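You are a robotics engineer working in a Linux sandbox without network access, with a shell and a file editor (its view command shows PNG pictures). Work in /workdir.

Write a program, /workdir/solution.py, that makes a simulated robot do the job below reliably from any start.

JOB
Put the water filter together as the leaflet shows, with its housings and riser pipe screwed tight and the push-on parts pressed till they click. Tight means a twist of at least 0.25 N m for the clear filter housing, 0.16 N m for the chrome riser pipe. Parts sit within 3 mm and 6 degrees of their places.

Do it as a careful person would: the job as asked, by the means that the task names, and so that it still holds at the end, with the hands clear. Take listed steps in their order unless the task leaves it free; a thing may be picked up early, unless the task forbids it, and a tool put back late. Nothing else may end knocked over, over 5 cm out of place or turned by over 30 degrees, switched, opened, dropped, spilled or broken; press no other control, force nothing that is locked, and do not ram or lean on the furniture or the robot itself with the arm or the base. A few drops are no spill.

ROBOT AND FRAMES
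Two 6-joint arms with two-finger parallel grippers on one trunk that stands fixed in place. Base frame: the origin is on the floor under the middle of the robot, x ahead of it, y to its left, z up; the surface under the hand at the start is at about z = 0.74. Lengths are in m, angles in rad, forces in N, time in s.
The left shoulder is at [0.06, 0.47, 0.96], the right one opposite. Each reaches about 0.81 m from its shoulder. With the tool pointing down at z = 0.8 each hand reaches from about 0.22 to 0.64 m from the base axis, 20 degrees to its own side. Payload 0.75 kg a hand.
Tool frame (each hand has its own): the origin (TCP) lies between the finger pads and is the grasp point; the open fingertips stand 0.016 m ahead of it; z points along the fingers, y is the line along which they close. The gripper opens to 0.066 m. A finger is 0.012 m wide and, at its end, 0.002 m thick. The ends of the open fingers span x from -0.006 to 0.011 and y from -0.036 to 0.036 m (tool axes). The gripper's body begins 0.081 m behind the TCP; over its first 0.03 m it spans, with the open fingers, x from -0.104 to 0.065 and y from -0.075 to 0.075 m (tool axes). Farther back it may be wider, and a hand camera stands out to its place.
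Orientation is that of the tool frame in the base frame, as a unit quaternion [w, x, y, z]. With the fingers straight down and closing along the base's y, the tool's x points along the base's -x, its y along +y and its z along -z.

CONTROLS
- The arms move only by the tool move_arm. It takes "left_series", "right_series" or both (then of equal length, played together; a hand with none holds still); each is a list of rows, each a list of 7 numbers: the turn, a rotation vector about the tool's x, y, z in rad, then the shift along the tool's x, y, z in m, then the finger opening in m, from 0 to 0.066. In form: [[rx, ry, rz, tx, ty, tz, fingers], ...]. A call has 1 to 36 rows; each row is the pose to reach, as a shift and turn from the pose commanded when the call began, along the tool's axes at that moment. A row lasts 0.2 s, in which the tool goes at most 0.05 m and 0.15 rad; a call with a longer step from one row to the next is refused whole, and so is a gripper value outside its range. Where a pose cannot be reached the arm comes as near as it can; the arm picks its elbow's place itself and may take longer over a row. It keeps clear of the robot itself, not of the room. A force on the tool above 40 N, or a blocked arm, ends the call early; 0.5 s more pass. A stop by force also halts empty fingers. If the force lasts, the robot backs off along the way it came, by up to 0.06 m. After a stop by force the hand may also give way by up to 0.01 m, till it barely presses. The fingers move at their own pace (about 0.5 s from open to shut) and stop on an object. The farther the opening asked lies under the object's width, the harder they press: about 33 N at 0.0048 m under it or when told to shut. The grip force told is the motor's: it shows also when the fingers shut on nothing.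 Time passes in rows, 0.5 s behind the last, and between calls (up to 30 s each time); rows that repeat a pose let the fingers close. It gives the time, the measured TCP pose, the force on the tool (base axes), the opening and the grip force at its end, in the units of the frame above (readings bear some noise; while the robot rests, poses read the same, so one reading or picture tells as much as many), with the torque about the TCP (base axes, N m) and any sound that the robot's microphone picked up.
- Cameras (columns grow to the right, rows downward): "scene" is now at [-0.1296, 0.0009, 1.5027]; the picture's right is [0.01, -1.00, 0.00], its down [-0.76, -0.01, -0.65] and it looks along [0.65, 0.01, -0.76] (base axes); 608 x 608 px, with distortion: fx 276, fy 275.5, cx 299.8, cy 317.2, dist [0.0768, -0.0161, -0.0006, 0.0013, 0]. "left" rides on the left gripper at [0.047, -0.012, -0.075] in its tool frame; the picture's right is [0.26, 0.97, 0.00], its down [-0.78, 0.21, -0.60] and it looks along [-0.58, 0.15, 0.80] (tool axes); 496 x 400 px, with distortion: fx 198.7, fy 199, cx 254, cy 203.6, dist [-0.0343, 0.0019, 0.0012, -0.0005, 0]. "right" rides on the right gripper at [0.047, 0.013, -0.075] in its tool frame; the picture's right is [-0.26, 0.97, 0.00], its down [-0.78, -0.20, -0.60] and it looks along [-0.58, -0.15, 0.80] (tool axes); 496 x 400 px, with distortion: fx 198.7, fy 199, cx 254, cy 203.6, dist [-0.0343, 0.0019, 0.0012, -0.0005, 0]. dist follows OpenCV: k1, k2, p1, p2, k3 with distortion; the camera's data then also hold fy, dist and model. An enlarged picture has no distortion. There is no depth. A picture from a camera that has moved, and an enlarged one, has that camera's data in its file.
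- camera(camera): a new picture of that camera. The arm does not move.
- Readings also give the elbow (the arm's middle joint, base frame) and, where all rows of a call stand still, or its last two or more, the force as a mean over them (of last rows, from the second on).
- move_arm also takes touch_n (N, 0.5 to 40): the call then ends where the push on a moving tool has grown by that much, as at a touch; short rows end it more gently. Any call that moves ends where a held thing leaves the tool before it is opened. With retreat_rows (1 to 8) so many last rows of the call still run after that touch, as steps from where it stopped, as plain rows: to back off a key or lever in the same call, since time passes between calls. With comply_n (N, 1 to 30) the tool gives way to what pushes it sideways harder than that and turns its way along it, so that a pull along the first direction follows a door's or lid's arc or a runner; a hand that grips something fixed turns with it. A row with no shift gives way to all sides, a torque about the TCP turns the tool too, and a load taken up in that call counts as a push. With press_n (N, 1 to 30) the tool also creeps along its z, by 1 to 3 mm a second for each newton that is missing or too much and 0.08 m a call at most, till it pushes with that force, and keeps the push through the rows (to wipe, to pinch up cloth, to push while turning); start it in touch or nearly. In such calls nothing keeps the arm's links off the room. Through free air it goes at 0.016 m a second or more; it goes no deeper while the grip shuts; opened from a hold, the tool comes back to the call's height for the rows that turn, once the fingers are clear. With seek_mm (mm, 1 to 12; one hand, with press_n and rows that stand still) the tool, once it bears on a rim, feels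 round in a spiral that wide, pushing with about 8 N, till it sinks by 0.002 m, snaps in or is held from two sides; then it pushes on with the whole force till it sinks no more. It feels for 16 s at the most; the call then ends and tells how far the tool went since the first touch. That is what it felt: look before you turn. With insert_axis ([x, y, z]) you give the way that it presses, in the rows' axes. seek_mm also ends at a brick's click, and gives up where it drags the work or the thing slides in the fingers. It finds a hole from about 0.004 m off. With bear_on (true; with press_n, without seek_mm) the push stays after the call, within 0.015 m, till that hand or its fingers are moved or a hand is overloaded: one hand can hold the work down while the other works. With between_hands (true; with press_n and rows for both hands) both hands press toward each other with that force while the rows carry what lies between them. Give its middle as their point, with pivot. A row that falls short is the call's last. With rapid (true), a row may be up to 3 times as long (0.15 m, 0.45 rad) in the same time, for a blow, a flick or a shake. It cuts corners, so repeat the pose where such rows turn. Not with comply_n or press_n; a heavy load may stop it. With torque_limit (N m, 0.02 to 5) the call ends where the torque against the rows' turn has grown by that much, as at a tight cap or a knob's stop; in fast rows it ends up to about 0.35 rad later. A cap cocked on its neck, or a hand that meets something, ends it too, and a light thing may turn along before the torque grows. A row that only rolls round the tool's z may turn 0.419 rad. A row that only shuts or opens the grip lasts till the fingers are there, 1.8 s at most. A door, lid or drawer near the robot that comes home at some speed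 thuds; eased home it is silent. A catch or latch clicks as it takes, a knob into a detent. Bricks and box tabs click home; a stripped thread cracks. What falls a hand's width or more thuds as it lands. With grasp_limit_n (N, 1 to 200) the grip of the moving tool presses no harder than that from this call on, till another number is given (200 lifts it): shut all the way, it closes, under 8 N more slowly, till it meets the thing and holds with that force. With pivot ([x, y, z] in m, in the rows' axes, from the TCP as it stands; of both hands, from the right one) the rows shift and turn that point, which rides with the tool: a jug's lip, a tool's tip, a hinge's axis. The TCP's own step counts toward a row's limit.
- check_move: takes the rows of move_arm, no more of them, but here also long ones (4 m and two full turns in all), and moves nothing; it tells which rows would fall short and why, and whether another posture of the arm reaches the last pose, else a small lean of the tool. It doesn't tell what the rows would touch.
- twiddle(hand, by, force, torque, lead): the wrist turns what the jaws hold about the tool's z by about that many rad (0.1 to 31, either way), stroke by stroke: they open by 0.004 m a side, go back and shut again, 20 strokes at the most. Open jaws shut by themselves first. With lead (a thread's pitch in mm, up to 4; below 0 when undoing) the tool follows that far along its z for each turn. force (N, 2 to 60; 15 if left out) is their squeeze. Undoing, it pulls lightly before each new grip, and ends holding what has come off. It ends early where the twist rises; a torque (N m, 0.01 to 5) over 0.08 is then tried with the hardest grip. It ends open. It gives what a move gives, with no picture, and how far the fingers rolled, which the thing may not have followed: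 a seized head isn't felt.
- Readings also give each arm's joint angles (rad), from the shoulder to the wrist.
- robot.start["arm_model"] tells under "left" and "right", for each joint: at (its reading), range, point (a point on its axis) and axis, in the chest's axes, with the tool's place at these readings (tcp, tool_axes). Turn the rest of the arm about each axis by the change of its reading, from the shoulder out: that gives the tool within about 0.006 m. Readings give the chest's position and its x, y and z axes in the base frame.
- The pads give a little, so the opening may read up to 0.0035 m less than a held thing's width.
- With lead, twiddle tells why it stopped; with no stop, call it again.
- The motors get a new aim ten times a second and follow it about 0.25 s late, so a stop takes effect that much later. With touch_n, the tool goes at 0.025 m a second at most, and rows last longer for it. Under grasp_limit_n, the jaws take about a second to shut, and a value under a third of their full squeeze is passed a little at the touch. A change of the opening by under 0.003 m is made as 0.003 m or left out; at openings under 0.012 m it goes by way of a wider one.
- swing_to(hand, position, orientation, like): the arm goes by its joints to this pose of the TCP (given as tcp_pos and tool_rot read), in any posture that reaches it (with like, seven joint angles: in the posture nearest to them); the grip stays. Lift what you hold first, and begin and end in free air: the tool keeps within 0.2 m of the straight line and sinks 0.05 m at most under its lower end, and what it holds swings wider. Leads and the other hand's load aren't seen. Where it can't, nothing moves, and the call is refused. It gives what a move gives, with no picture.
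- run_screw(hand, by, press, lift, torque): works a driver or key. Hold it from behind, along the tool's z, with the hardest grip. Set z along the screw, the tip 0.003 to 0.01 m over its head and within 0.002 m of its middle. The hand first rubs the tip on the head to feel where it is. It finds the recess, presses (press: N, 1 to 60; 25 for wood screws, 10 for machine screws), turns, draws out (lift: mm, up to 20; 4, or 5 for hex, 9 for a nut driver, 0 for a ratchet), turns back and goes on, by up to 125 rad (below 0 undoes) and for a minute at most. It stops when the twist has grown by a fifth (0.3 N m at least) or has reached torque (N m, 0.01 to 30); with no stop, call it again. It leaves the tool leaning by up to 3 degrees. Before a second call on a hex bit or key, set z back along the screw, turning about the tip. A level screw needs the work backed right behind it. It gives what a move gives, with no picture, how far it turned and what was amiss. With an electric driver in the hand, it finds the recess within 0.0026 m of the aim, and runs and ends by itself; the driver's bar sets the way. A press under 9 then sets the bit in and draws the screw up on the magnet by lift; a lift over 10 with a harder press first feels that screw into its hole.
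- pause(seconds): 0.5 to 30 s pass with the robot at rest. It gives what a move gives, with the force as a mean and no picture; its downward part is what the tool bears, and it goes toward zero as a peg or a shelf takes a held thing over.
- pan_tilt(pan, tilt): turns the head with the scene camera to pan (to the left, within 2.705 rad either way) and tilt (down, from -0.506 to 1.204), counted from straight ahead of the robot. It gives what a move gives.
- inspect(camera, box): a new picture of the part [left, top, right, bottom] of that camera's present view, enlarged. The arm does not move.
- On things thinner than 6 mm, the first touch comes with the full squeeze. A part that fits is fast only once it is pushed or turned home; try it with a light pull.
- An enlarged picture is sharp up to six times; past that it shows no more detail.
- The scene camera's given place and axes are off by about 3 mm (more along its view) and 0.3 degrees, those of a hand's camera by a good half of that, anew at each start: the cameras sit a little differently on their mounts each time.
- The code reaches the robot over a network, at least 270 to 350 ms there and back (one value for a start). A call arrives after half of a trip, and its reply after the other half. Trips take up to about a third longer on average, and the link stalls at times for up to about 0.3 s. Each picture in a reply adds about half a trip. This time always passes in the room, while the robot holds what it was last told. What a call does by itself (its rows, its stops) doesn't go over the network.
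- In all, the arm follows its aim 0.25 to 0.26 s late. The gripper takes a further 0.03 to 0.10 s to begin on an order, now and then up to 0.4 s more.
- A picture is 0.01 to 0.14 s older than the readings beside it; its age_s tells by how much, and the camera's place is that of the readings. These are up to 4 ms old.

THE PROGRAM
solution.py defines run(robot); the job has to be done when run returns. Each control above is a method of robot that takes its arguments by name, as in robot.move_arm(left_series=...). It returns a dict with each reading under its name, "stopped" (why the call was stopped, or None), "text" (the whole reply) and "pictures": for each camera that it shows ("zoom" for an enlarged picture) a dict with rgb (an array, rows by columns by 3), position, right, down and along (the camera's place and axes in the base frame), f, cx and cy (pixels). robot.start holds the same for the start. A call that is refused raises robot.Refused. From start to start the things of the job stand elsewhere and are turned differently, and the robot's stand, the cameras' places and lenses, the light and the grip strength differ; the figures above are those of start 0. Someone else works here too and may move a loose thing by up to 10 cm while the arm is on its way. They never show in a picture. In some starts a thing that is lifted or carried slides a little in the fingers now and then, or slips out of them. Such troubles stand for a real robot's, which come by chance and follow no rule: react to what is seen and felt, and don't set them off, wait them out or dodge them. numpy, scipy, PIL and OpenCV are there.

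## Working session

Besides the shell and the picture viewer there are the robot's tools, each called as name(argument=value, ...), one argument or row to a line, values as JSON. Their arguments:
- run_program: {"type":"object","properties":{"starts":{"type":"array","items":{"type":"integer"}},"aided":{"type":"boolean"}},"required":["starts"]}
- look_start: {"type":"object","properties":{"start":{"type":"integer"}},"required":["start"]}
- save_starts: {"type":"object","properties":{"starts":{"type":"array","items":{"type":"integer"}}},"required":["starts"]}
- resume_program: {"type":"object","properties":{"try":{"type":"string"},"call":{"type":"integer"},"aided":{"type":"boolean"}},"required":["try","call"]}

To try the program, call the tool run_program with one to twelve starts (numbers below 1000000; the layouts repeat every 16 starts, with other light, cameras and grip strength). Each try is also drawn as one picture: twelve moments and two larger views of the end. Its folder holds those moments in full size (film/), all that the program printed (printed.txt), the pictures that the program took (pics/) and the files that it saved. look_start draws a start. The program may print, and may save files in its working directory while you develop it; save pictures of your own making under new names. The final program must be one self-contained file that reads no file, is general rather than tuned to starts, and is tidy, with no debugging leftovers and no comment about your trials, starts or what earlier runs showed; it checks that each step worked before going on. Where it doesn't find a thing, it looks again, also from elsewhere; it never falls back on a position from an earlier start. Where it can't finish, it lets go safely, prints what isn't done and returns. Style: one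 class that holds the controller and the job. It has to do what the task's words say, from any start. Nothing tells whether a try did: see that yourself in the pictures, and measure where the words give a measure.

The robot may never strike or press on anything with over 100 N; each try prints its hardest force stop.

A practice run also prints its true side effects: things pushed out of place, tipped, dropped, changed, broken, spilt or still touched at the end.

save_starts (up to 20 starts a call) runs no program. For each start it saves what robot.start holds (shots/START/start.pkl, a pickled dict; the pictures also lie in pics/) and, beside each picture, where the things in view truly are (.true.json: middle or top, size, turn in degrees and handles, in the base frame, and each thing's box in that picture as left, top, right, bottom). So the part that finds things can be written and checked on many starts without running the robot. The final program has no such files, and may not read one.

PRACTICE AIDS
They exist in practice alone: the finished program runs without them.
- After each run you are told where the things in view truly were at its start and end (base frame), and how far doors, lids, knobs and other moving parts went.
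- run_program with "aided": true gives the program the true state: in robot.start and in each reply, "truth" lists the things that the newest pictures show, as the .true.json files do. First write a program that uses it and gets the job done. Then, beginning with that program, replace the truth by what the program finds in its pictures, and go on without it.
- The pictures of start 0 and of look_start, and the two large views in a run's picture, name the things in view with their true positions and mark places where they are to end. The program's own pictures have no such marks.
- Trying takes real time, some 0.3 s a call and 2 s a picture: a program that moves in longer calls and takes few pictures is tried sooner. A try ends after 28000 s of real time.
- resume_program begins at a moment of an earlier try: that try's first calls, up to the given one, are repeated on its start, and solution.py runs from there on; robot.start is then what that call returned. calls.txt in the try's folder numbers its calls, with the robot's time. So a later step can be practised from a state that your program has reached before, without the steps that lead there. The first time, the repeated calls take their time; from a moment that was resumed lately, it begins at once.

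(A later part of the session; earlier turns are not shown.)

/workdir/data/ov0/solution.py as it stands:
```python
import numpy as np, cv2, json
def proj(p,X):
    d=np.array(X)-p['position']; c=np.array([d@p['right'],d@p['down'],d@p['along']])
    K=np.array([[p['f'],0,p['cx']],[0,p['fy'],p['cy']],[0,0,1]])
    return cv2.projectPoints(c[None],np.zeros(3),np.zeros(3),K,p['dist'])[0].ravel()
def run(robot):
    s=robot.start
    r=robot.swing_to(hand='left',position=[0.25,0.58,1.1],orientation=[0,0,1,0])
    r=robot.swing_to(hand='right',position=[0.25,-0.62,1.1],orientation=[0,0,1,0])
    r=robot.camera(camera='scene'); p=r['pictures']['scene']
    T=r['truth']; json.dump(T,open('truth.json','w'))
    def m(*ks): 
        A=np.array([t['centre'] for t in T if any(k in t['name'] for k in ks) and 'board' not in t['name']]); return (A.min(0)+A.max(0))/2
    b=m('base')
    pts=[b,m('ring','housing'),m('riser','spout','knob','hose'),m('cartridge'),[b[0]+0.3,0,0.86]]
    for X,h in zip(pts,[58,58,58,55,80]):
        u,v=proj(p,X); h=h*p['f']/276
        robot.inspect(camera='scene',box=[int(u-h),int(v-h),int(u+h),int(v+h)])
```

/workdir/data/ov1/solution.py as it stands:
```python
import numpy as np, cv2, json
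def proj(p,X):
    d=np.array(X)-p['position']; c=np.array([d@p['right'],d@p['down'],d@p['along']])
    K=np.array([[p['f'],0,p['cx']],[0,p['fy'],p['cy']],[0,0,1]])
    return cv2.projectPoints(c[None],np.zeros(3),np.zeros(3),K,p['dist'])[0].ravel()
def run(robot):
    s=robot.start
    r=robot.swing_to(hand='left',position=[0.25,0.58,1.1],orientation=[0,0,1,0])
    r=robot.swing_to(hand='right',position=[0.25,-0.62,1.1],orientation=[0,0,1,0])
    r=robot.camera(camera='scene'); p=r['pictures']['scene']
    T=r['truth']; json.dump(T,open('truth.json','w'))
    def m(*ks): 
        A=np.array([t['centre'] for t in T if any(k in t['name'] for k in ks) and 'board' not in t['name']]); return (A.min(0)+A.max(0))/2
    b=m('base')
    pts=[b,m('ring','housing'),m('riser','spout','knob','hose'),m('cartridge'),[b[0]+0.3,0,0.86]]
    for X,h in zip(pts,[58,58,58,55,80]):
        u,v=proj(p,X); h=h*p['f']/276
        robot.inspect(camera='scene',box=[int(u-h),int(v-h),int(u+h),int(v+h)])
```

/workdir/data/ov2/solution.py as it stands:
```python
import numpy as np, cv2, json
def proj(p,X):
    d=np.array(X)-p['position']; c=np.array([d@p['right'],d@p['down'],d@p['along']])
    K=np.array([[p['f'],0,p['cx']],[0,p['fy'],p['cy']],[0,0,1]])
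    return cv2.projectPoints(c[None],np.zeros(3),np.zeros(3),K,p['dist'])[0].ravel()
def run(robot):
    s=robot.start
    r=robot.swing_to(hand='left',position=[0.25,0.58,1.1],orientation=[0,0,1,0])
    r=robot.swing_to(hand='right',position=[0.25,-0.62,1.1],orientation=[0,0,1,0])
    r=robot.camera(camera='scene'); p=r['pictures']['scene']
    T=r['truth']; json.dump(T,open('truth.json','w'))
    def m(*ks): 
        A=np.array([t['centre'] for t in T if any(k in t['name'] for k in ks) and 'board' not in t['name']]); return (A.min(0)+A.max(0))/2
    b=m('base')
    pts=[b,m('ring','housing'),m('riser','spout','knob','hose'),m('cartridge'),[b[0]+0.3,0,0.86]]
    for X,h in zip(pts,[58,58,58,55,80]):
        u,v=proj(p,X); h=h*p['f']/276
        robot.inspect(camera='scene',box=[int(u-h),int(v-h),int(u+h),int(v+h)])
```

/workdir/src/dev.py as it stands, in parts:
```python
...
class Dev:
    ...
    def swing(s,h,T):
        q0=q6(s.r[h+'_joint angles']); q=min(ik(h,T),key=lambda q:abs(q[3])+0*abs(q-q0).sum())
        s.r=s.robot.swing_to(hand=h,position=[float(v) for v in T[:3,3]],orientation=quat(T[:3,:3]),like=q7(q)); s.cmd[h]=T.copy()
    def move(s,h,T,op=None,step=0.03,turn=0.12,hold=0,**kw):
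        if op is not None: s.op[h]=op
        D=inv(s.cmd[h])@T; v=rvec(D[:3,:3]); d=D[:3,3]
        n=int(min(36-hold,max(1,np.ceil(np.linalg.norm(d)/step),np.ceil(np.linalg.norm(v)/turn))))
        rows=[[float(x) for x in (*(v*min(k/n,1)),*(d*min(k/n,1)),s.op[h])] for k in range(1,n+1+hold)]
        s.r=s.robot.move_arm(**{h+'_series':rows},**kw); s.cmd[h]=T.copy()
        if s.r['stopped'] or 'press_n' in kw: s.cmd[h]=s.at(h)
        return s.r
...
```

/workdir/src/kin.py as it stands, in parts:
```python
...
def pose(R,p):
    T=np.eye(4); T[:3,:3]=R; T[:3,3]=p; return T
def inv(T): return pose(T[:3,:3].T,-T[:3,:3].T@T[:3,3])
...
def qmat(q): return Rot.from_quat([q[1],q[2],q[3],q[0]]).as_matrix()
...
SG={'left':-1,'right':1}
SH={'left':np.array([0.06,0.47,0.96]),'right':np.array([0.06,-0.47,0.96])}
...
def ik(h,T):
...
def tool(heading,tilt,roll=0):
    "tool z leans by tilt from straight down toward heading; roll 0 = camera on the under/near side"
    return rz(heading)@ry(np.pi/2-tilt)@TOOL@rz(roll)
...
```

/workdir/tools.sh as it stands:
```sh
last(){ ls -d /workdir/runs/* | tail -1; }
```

View /workdir/tmp/a.png

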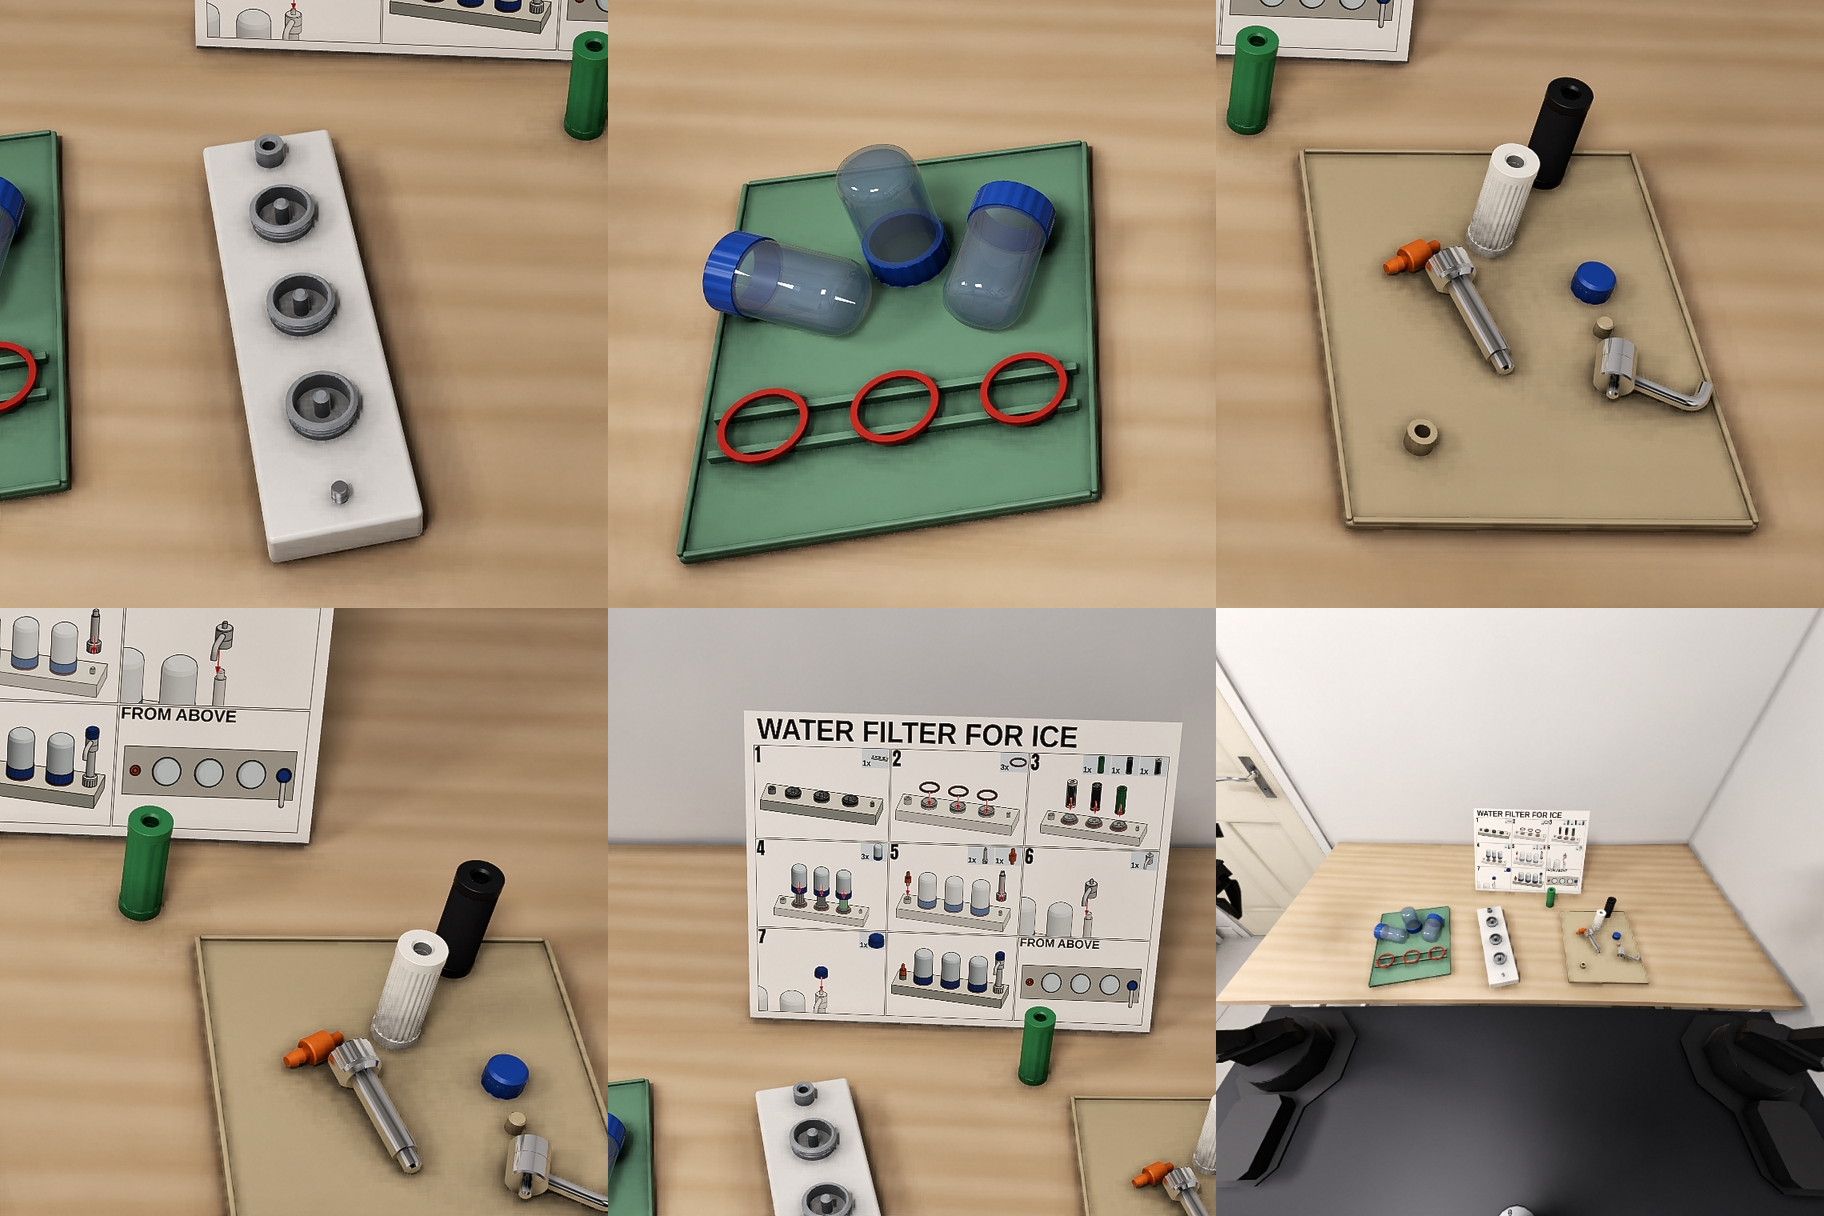

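View /workdir/tmp/b.png

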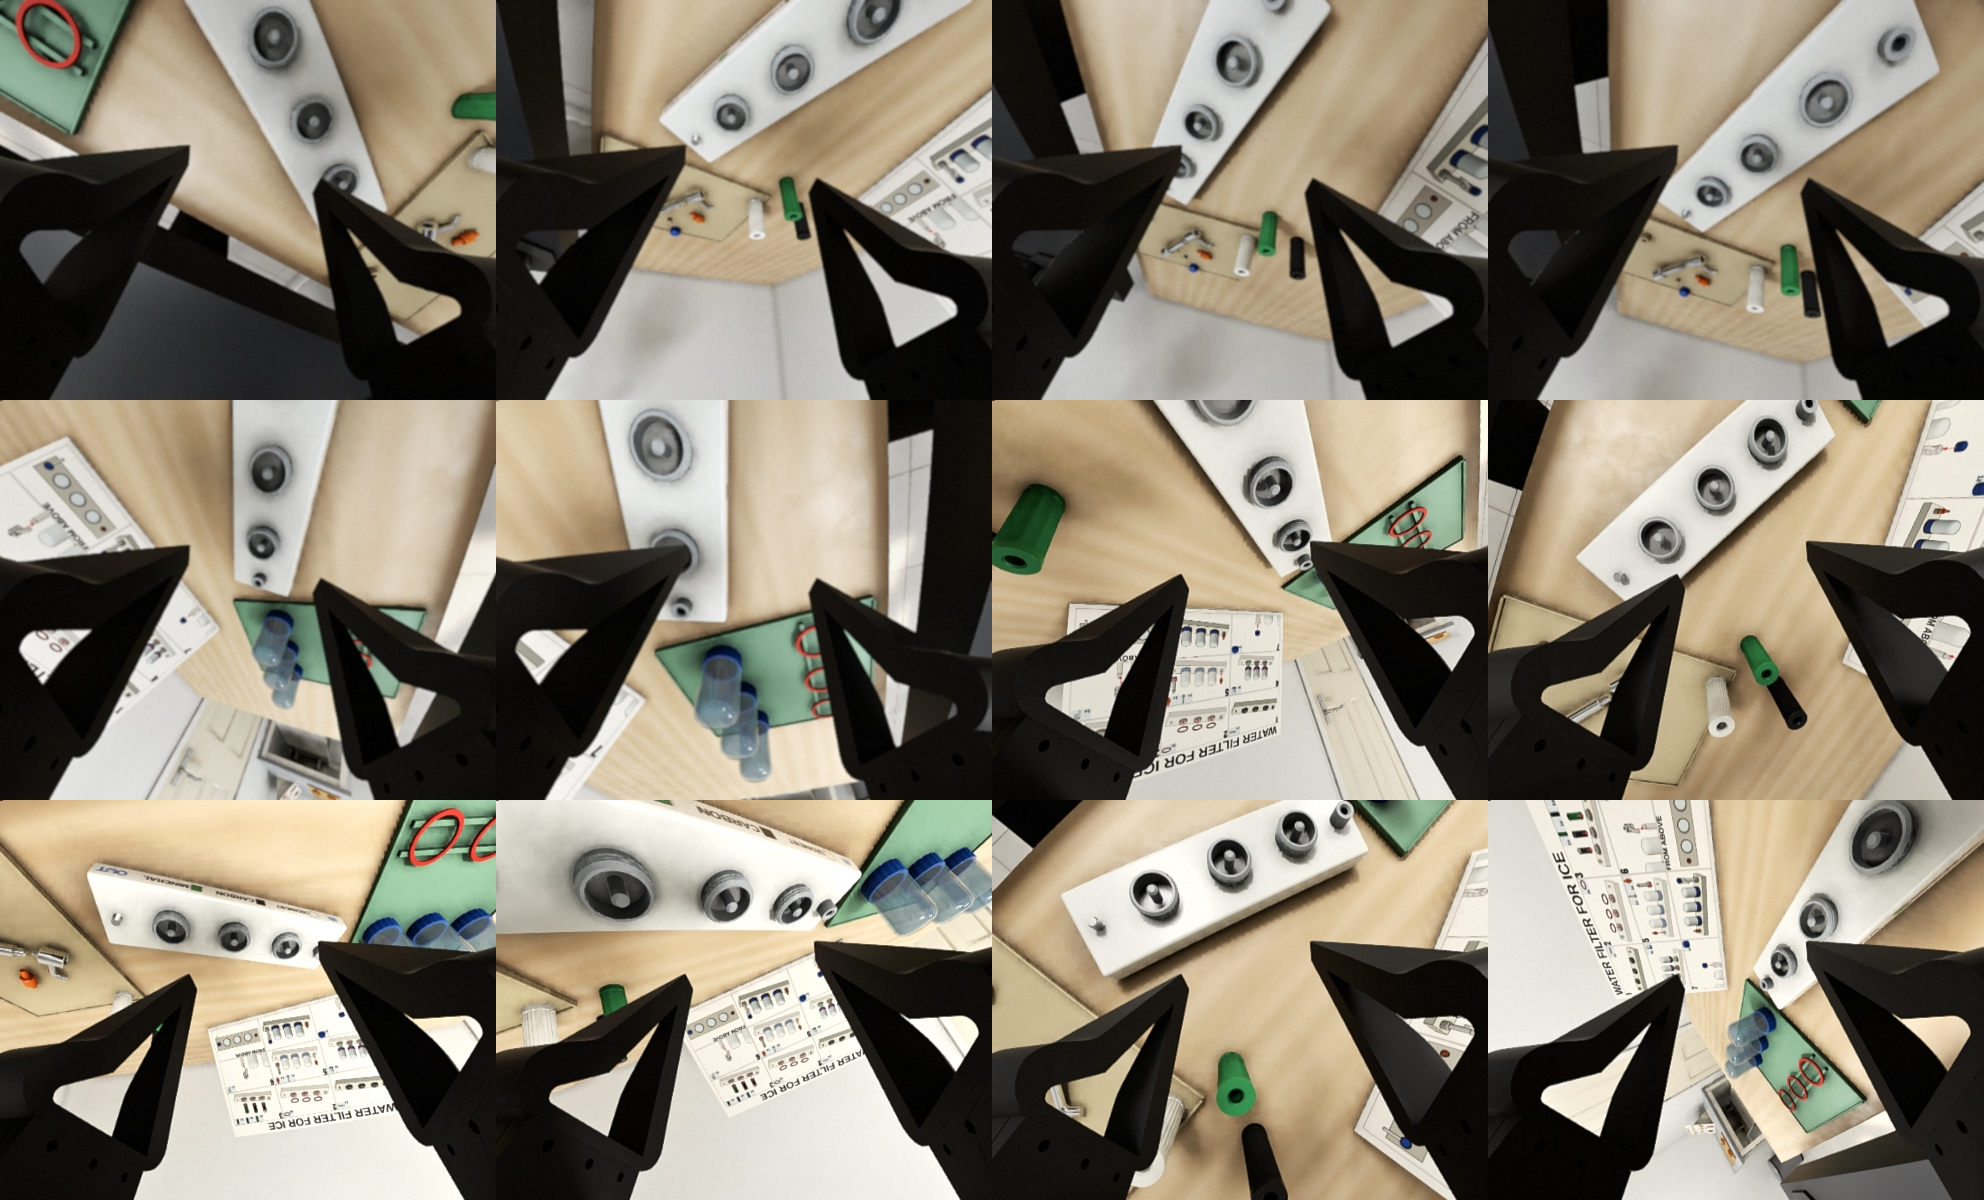

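```bash
cd /workdir; cat > src/exp5.py <<'EOF'
def run(robot):
    s=Dev(robot); log=[]
    tr=robot.start['truth']
    park={'left':pose(tool(0,0),[0.25,0.58,1.1]),'right':pose(tool(0,0),[0.25,-0.58,1.1])}
    for h in SG: s.swing(h,park[h])
    tr=robot.camera(camera='scene')['truth']
    def view(h,X,hd,el,dist,name,half=60):
        p=robot.start['pictures'][h]; s0=robot.start
        Tc=inv(pose(qmat(s0[h+'_tool_rot']),s0[h+'_tcp_pos']))@pose(np.column_stack([p['right'],p['down'],p['along']]),p['position'])
        best=None
        for dh in np.arange(-.6,.61,.15):
          for tilt in np.arange(-.2,1.3,.1):
            for yaw in np.arange(-1.2,1.21,.2):
              for roll in (0,np.pi-.3,.3-np.pi,1.5,-1.5):
                R=tool(hd+dh+yaw,tilt,roll); d=np.array([np.cos(hd+dh)*np.cos(el),np.sin(hd+dh)*np.cos(el),-np.sin(el)])
                c=(R@Tc[:3,:3]).T@d
                if c[2]<.5 or abs(c[0]/c[2])>.4 or not -.6<c[1]/c[2]<-.25: continue
                T=pose(R,X-d*dist-R@Tc[:3,3])
                if min((T@[x,y,z,1])[2] for x,y,z in ((-.104,0,-.081),(.065,.075,-.081),(.065,-.075,-.081)))<.86 or T[2,3]<X[2]+.065: continue
                q=[q for q in ik(h,T) if abs(q[3])<1.7 and abs(q[4])>.2]
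                if not q: continue
                sc=abs(dh)+.3*abs(q[0][3])+.1*abs(q[0][5])
                if best is None or sc<best[0]: best=(sc,T)
        if best is None: print('no view',name); return
        T=best[1]; U=T.copy(); U[2,3]+=.05
        try: s.swing(h,U)
        except robot.Refused as e: print(e); return
        s.move(h,T,hold=1)
        p=robot.camera(camera=h)['pictures'][h]; d=X-p['position']
        u=p['f']*(d@p['right'])/(d@p['along'])+p['cx']; v=p['f']*(d@p['down'])/(d@p['along'])+p['cy']
        z=robot.inspect(camera=h,box=[int(u-half),int(max(0,v-half)),int(u+half),int(max(0,v-half)+2*half)])
        log.append((name,h,s.r,p,z['pictures']['zoom']))
        s.move(h,U)
    for t in tr:
        X=np.array(t['centre']); n=t['name']; y=np.radians(t['yaw'])
        if 'base' in n:
            for x in (0,.137):
                P=X+[x*np.cos(y),x*np.sin(y),.015]; view('left',P,np.arctan2(*(P-SH['left'])[1::-1]),.8,.17,n,50)
            P=X+[-.136*np.cos(y),-.136*np.sin(y),.015]; view('left',P,np.arctan2(*(P-SH['left'])[1::-1]),1.0,.17,n,40)
        elif any(k in n for k in ('riser','spout','knob','connector','white sed')):
            for dh in (-1.2,1.2): view('right',X,np.arctan2(*(X-SH['right'])[1::-1])+dh,.9,.18,n,62)
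        elif 'housing' in n and t['tilt']>45:
            for dh in (-1.3,0): view('left',X,np.arctan2(*(X-SH['left'])[1::-1])+dh,.8,.19,n,75)
    pickle.dump((log,tr),open('log.pkl','wb'))
EOF
cat src/kin.py src/dev.py src/exp5.py > solution.py
```

```text
(no output)
```

run_program(
  starts=[0],
  aided=true,
)

```text
start 0: the program ran to its end; ended at 105 s after 88 calls; force stops 0; side effects: none; picture: runs/010_start0/film.png
truly, at the start (base frame, m): white filter base middle [0.436, 0.074, 0.764], turned -168.0 degrees; red seal ring middle [0.362, 0.417, 0.757], turned 101.0 degrees; white sediment cartridge middle [0.511, -0.276, 0.788], turned 48.0 degrees; red seal ring middle [0.377, 0.34, 0.757], turned 101.0 degrees; black carbon cartridge middle [0.573, -0.324, 0.788], turned 89.0 degrees; red seal ring middle [0.391, 0.264, 0.757], turned 101.0 degrees; green mineral cartridge middle [0.632, -0.122, 0.78], turned 44.0 degrees; clear filter housing middle [0.457, 0.421, 0.774], turned -16.0 degrees; clear filter housing middle [0.505, 0.364, 0.793], turned 101.0 degrees; clear filter housing middle [0.481, 0.295, 0.774], turned 90.0 degrees; chrome riser pipe middle [0.441, -0.253, 0.759], turned -98.0 degrees; chrome swivel spout middle [0.387, -0.354, 0.757], turned -108.0 degrees; blue tap knob middle [0.47, -0.336, 0.756], turned 129.0 degrees; orange hose connector middle [0.49, -0.22, 0.757], turned 30.0 degrees; green housing board middle [0.446, 0.353, 0.747], turned -79.0 degrees; beige cartridge board middle [0.445, -0.275, 0.751], turned -90.0 degrees
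truly, at the end (base frame, m): white filter base middle [0.436, 0.074, 0.764], turned -168.0 degrees; red seal ring middle [0.362, 0.417, 0.757], turned 101.0 degrees; white sediment cartridge middle [0.511, -0.276, 0.788], turned 48.0 degrees; red seal ring middle [0.377, 0.34, 0.757], turned 101.0 degrees; black carbon cartridge middle [0.575, -0.324, 0.788], turned 93.0 degrees; red seal ring middle [0.391, 0.264, 0.757], turned 101.0 degrees; green mineral cartridge middle [0.632, -0.122, 0.78], turned 44.0 degrees; clear filter housing middle [0.457, 0.421, 0.774], turned -16.0 degrees; clear filter housing middle [0.505, 0.364, 0.793], turned 101.0 degrees; clear filter housing middle [0.481, 0.295, 0.774], turned 90.0 degrees; chrome riser pipe middle [0.441, -0.253, 0.759], turned -98.0 degrees; chrome swivel spout middle [0.388, -0.354, 0.757], turned -108.0 degrees; blue tap knob middle [0.47, -0.336, 0.756], turned 129.0 degrees; orange hose connector middle [0.49, -0.22, 0.757], turned 30.0 degrees; beige cartridge board middle [0.445, -0.275, 0.751], turned -90.0 degrees; green housing board middle [0.446, 0.353, 0.747], turned -79.0 degrees
```

```bash
cd /workdir; . tools.sh; cat $(last)/printed.txt; cp $(last)/log.pkl data/exp5.pkl; python3 -c "
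from PIL import Image
import pickle,numpy as np
L,tr=pickle.load(open('data/exp5.pkl','rb'))
print([l[0] for l in L])
n=len(L)
W=Image.new('RGB',(496*4,496*((n+3)//4)))
for i,l in enumerate(L): W.paste(Image.fromarray(l[4]['rgb']),(i%4*496,i//4*496)); 
print(L[0][4]['rgb'].shape)
W.save('tmp/b.png')
"
```

```text
['white filter base', 'white filter base', 'white filter base', 'white sediment cartridge', 'white sediment cartridge', 'clear filter housing', 'clear filter housing', 'clear filter housing', 'clear filter housing', 'chrome riser pipe', 'chrome riser pipe', 'chrome swivel spout', 'chrome swivel spout', 'blue tap knob', 'blue tap knob', 'orange hose connector', 'orange hose connector']
(394, 496, 3)
```

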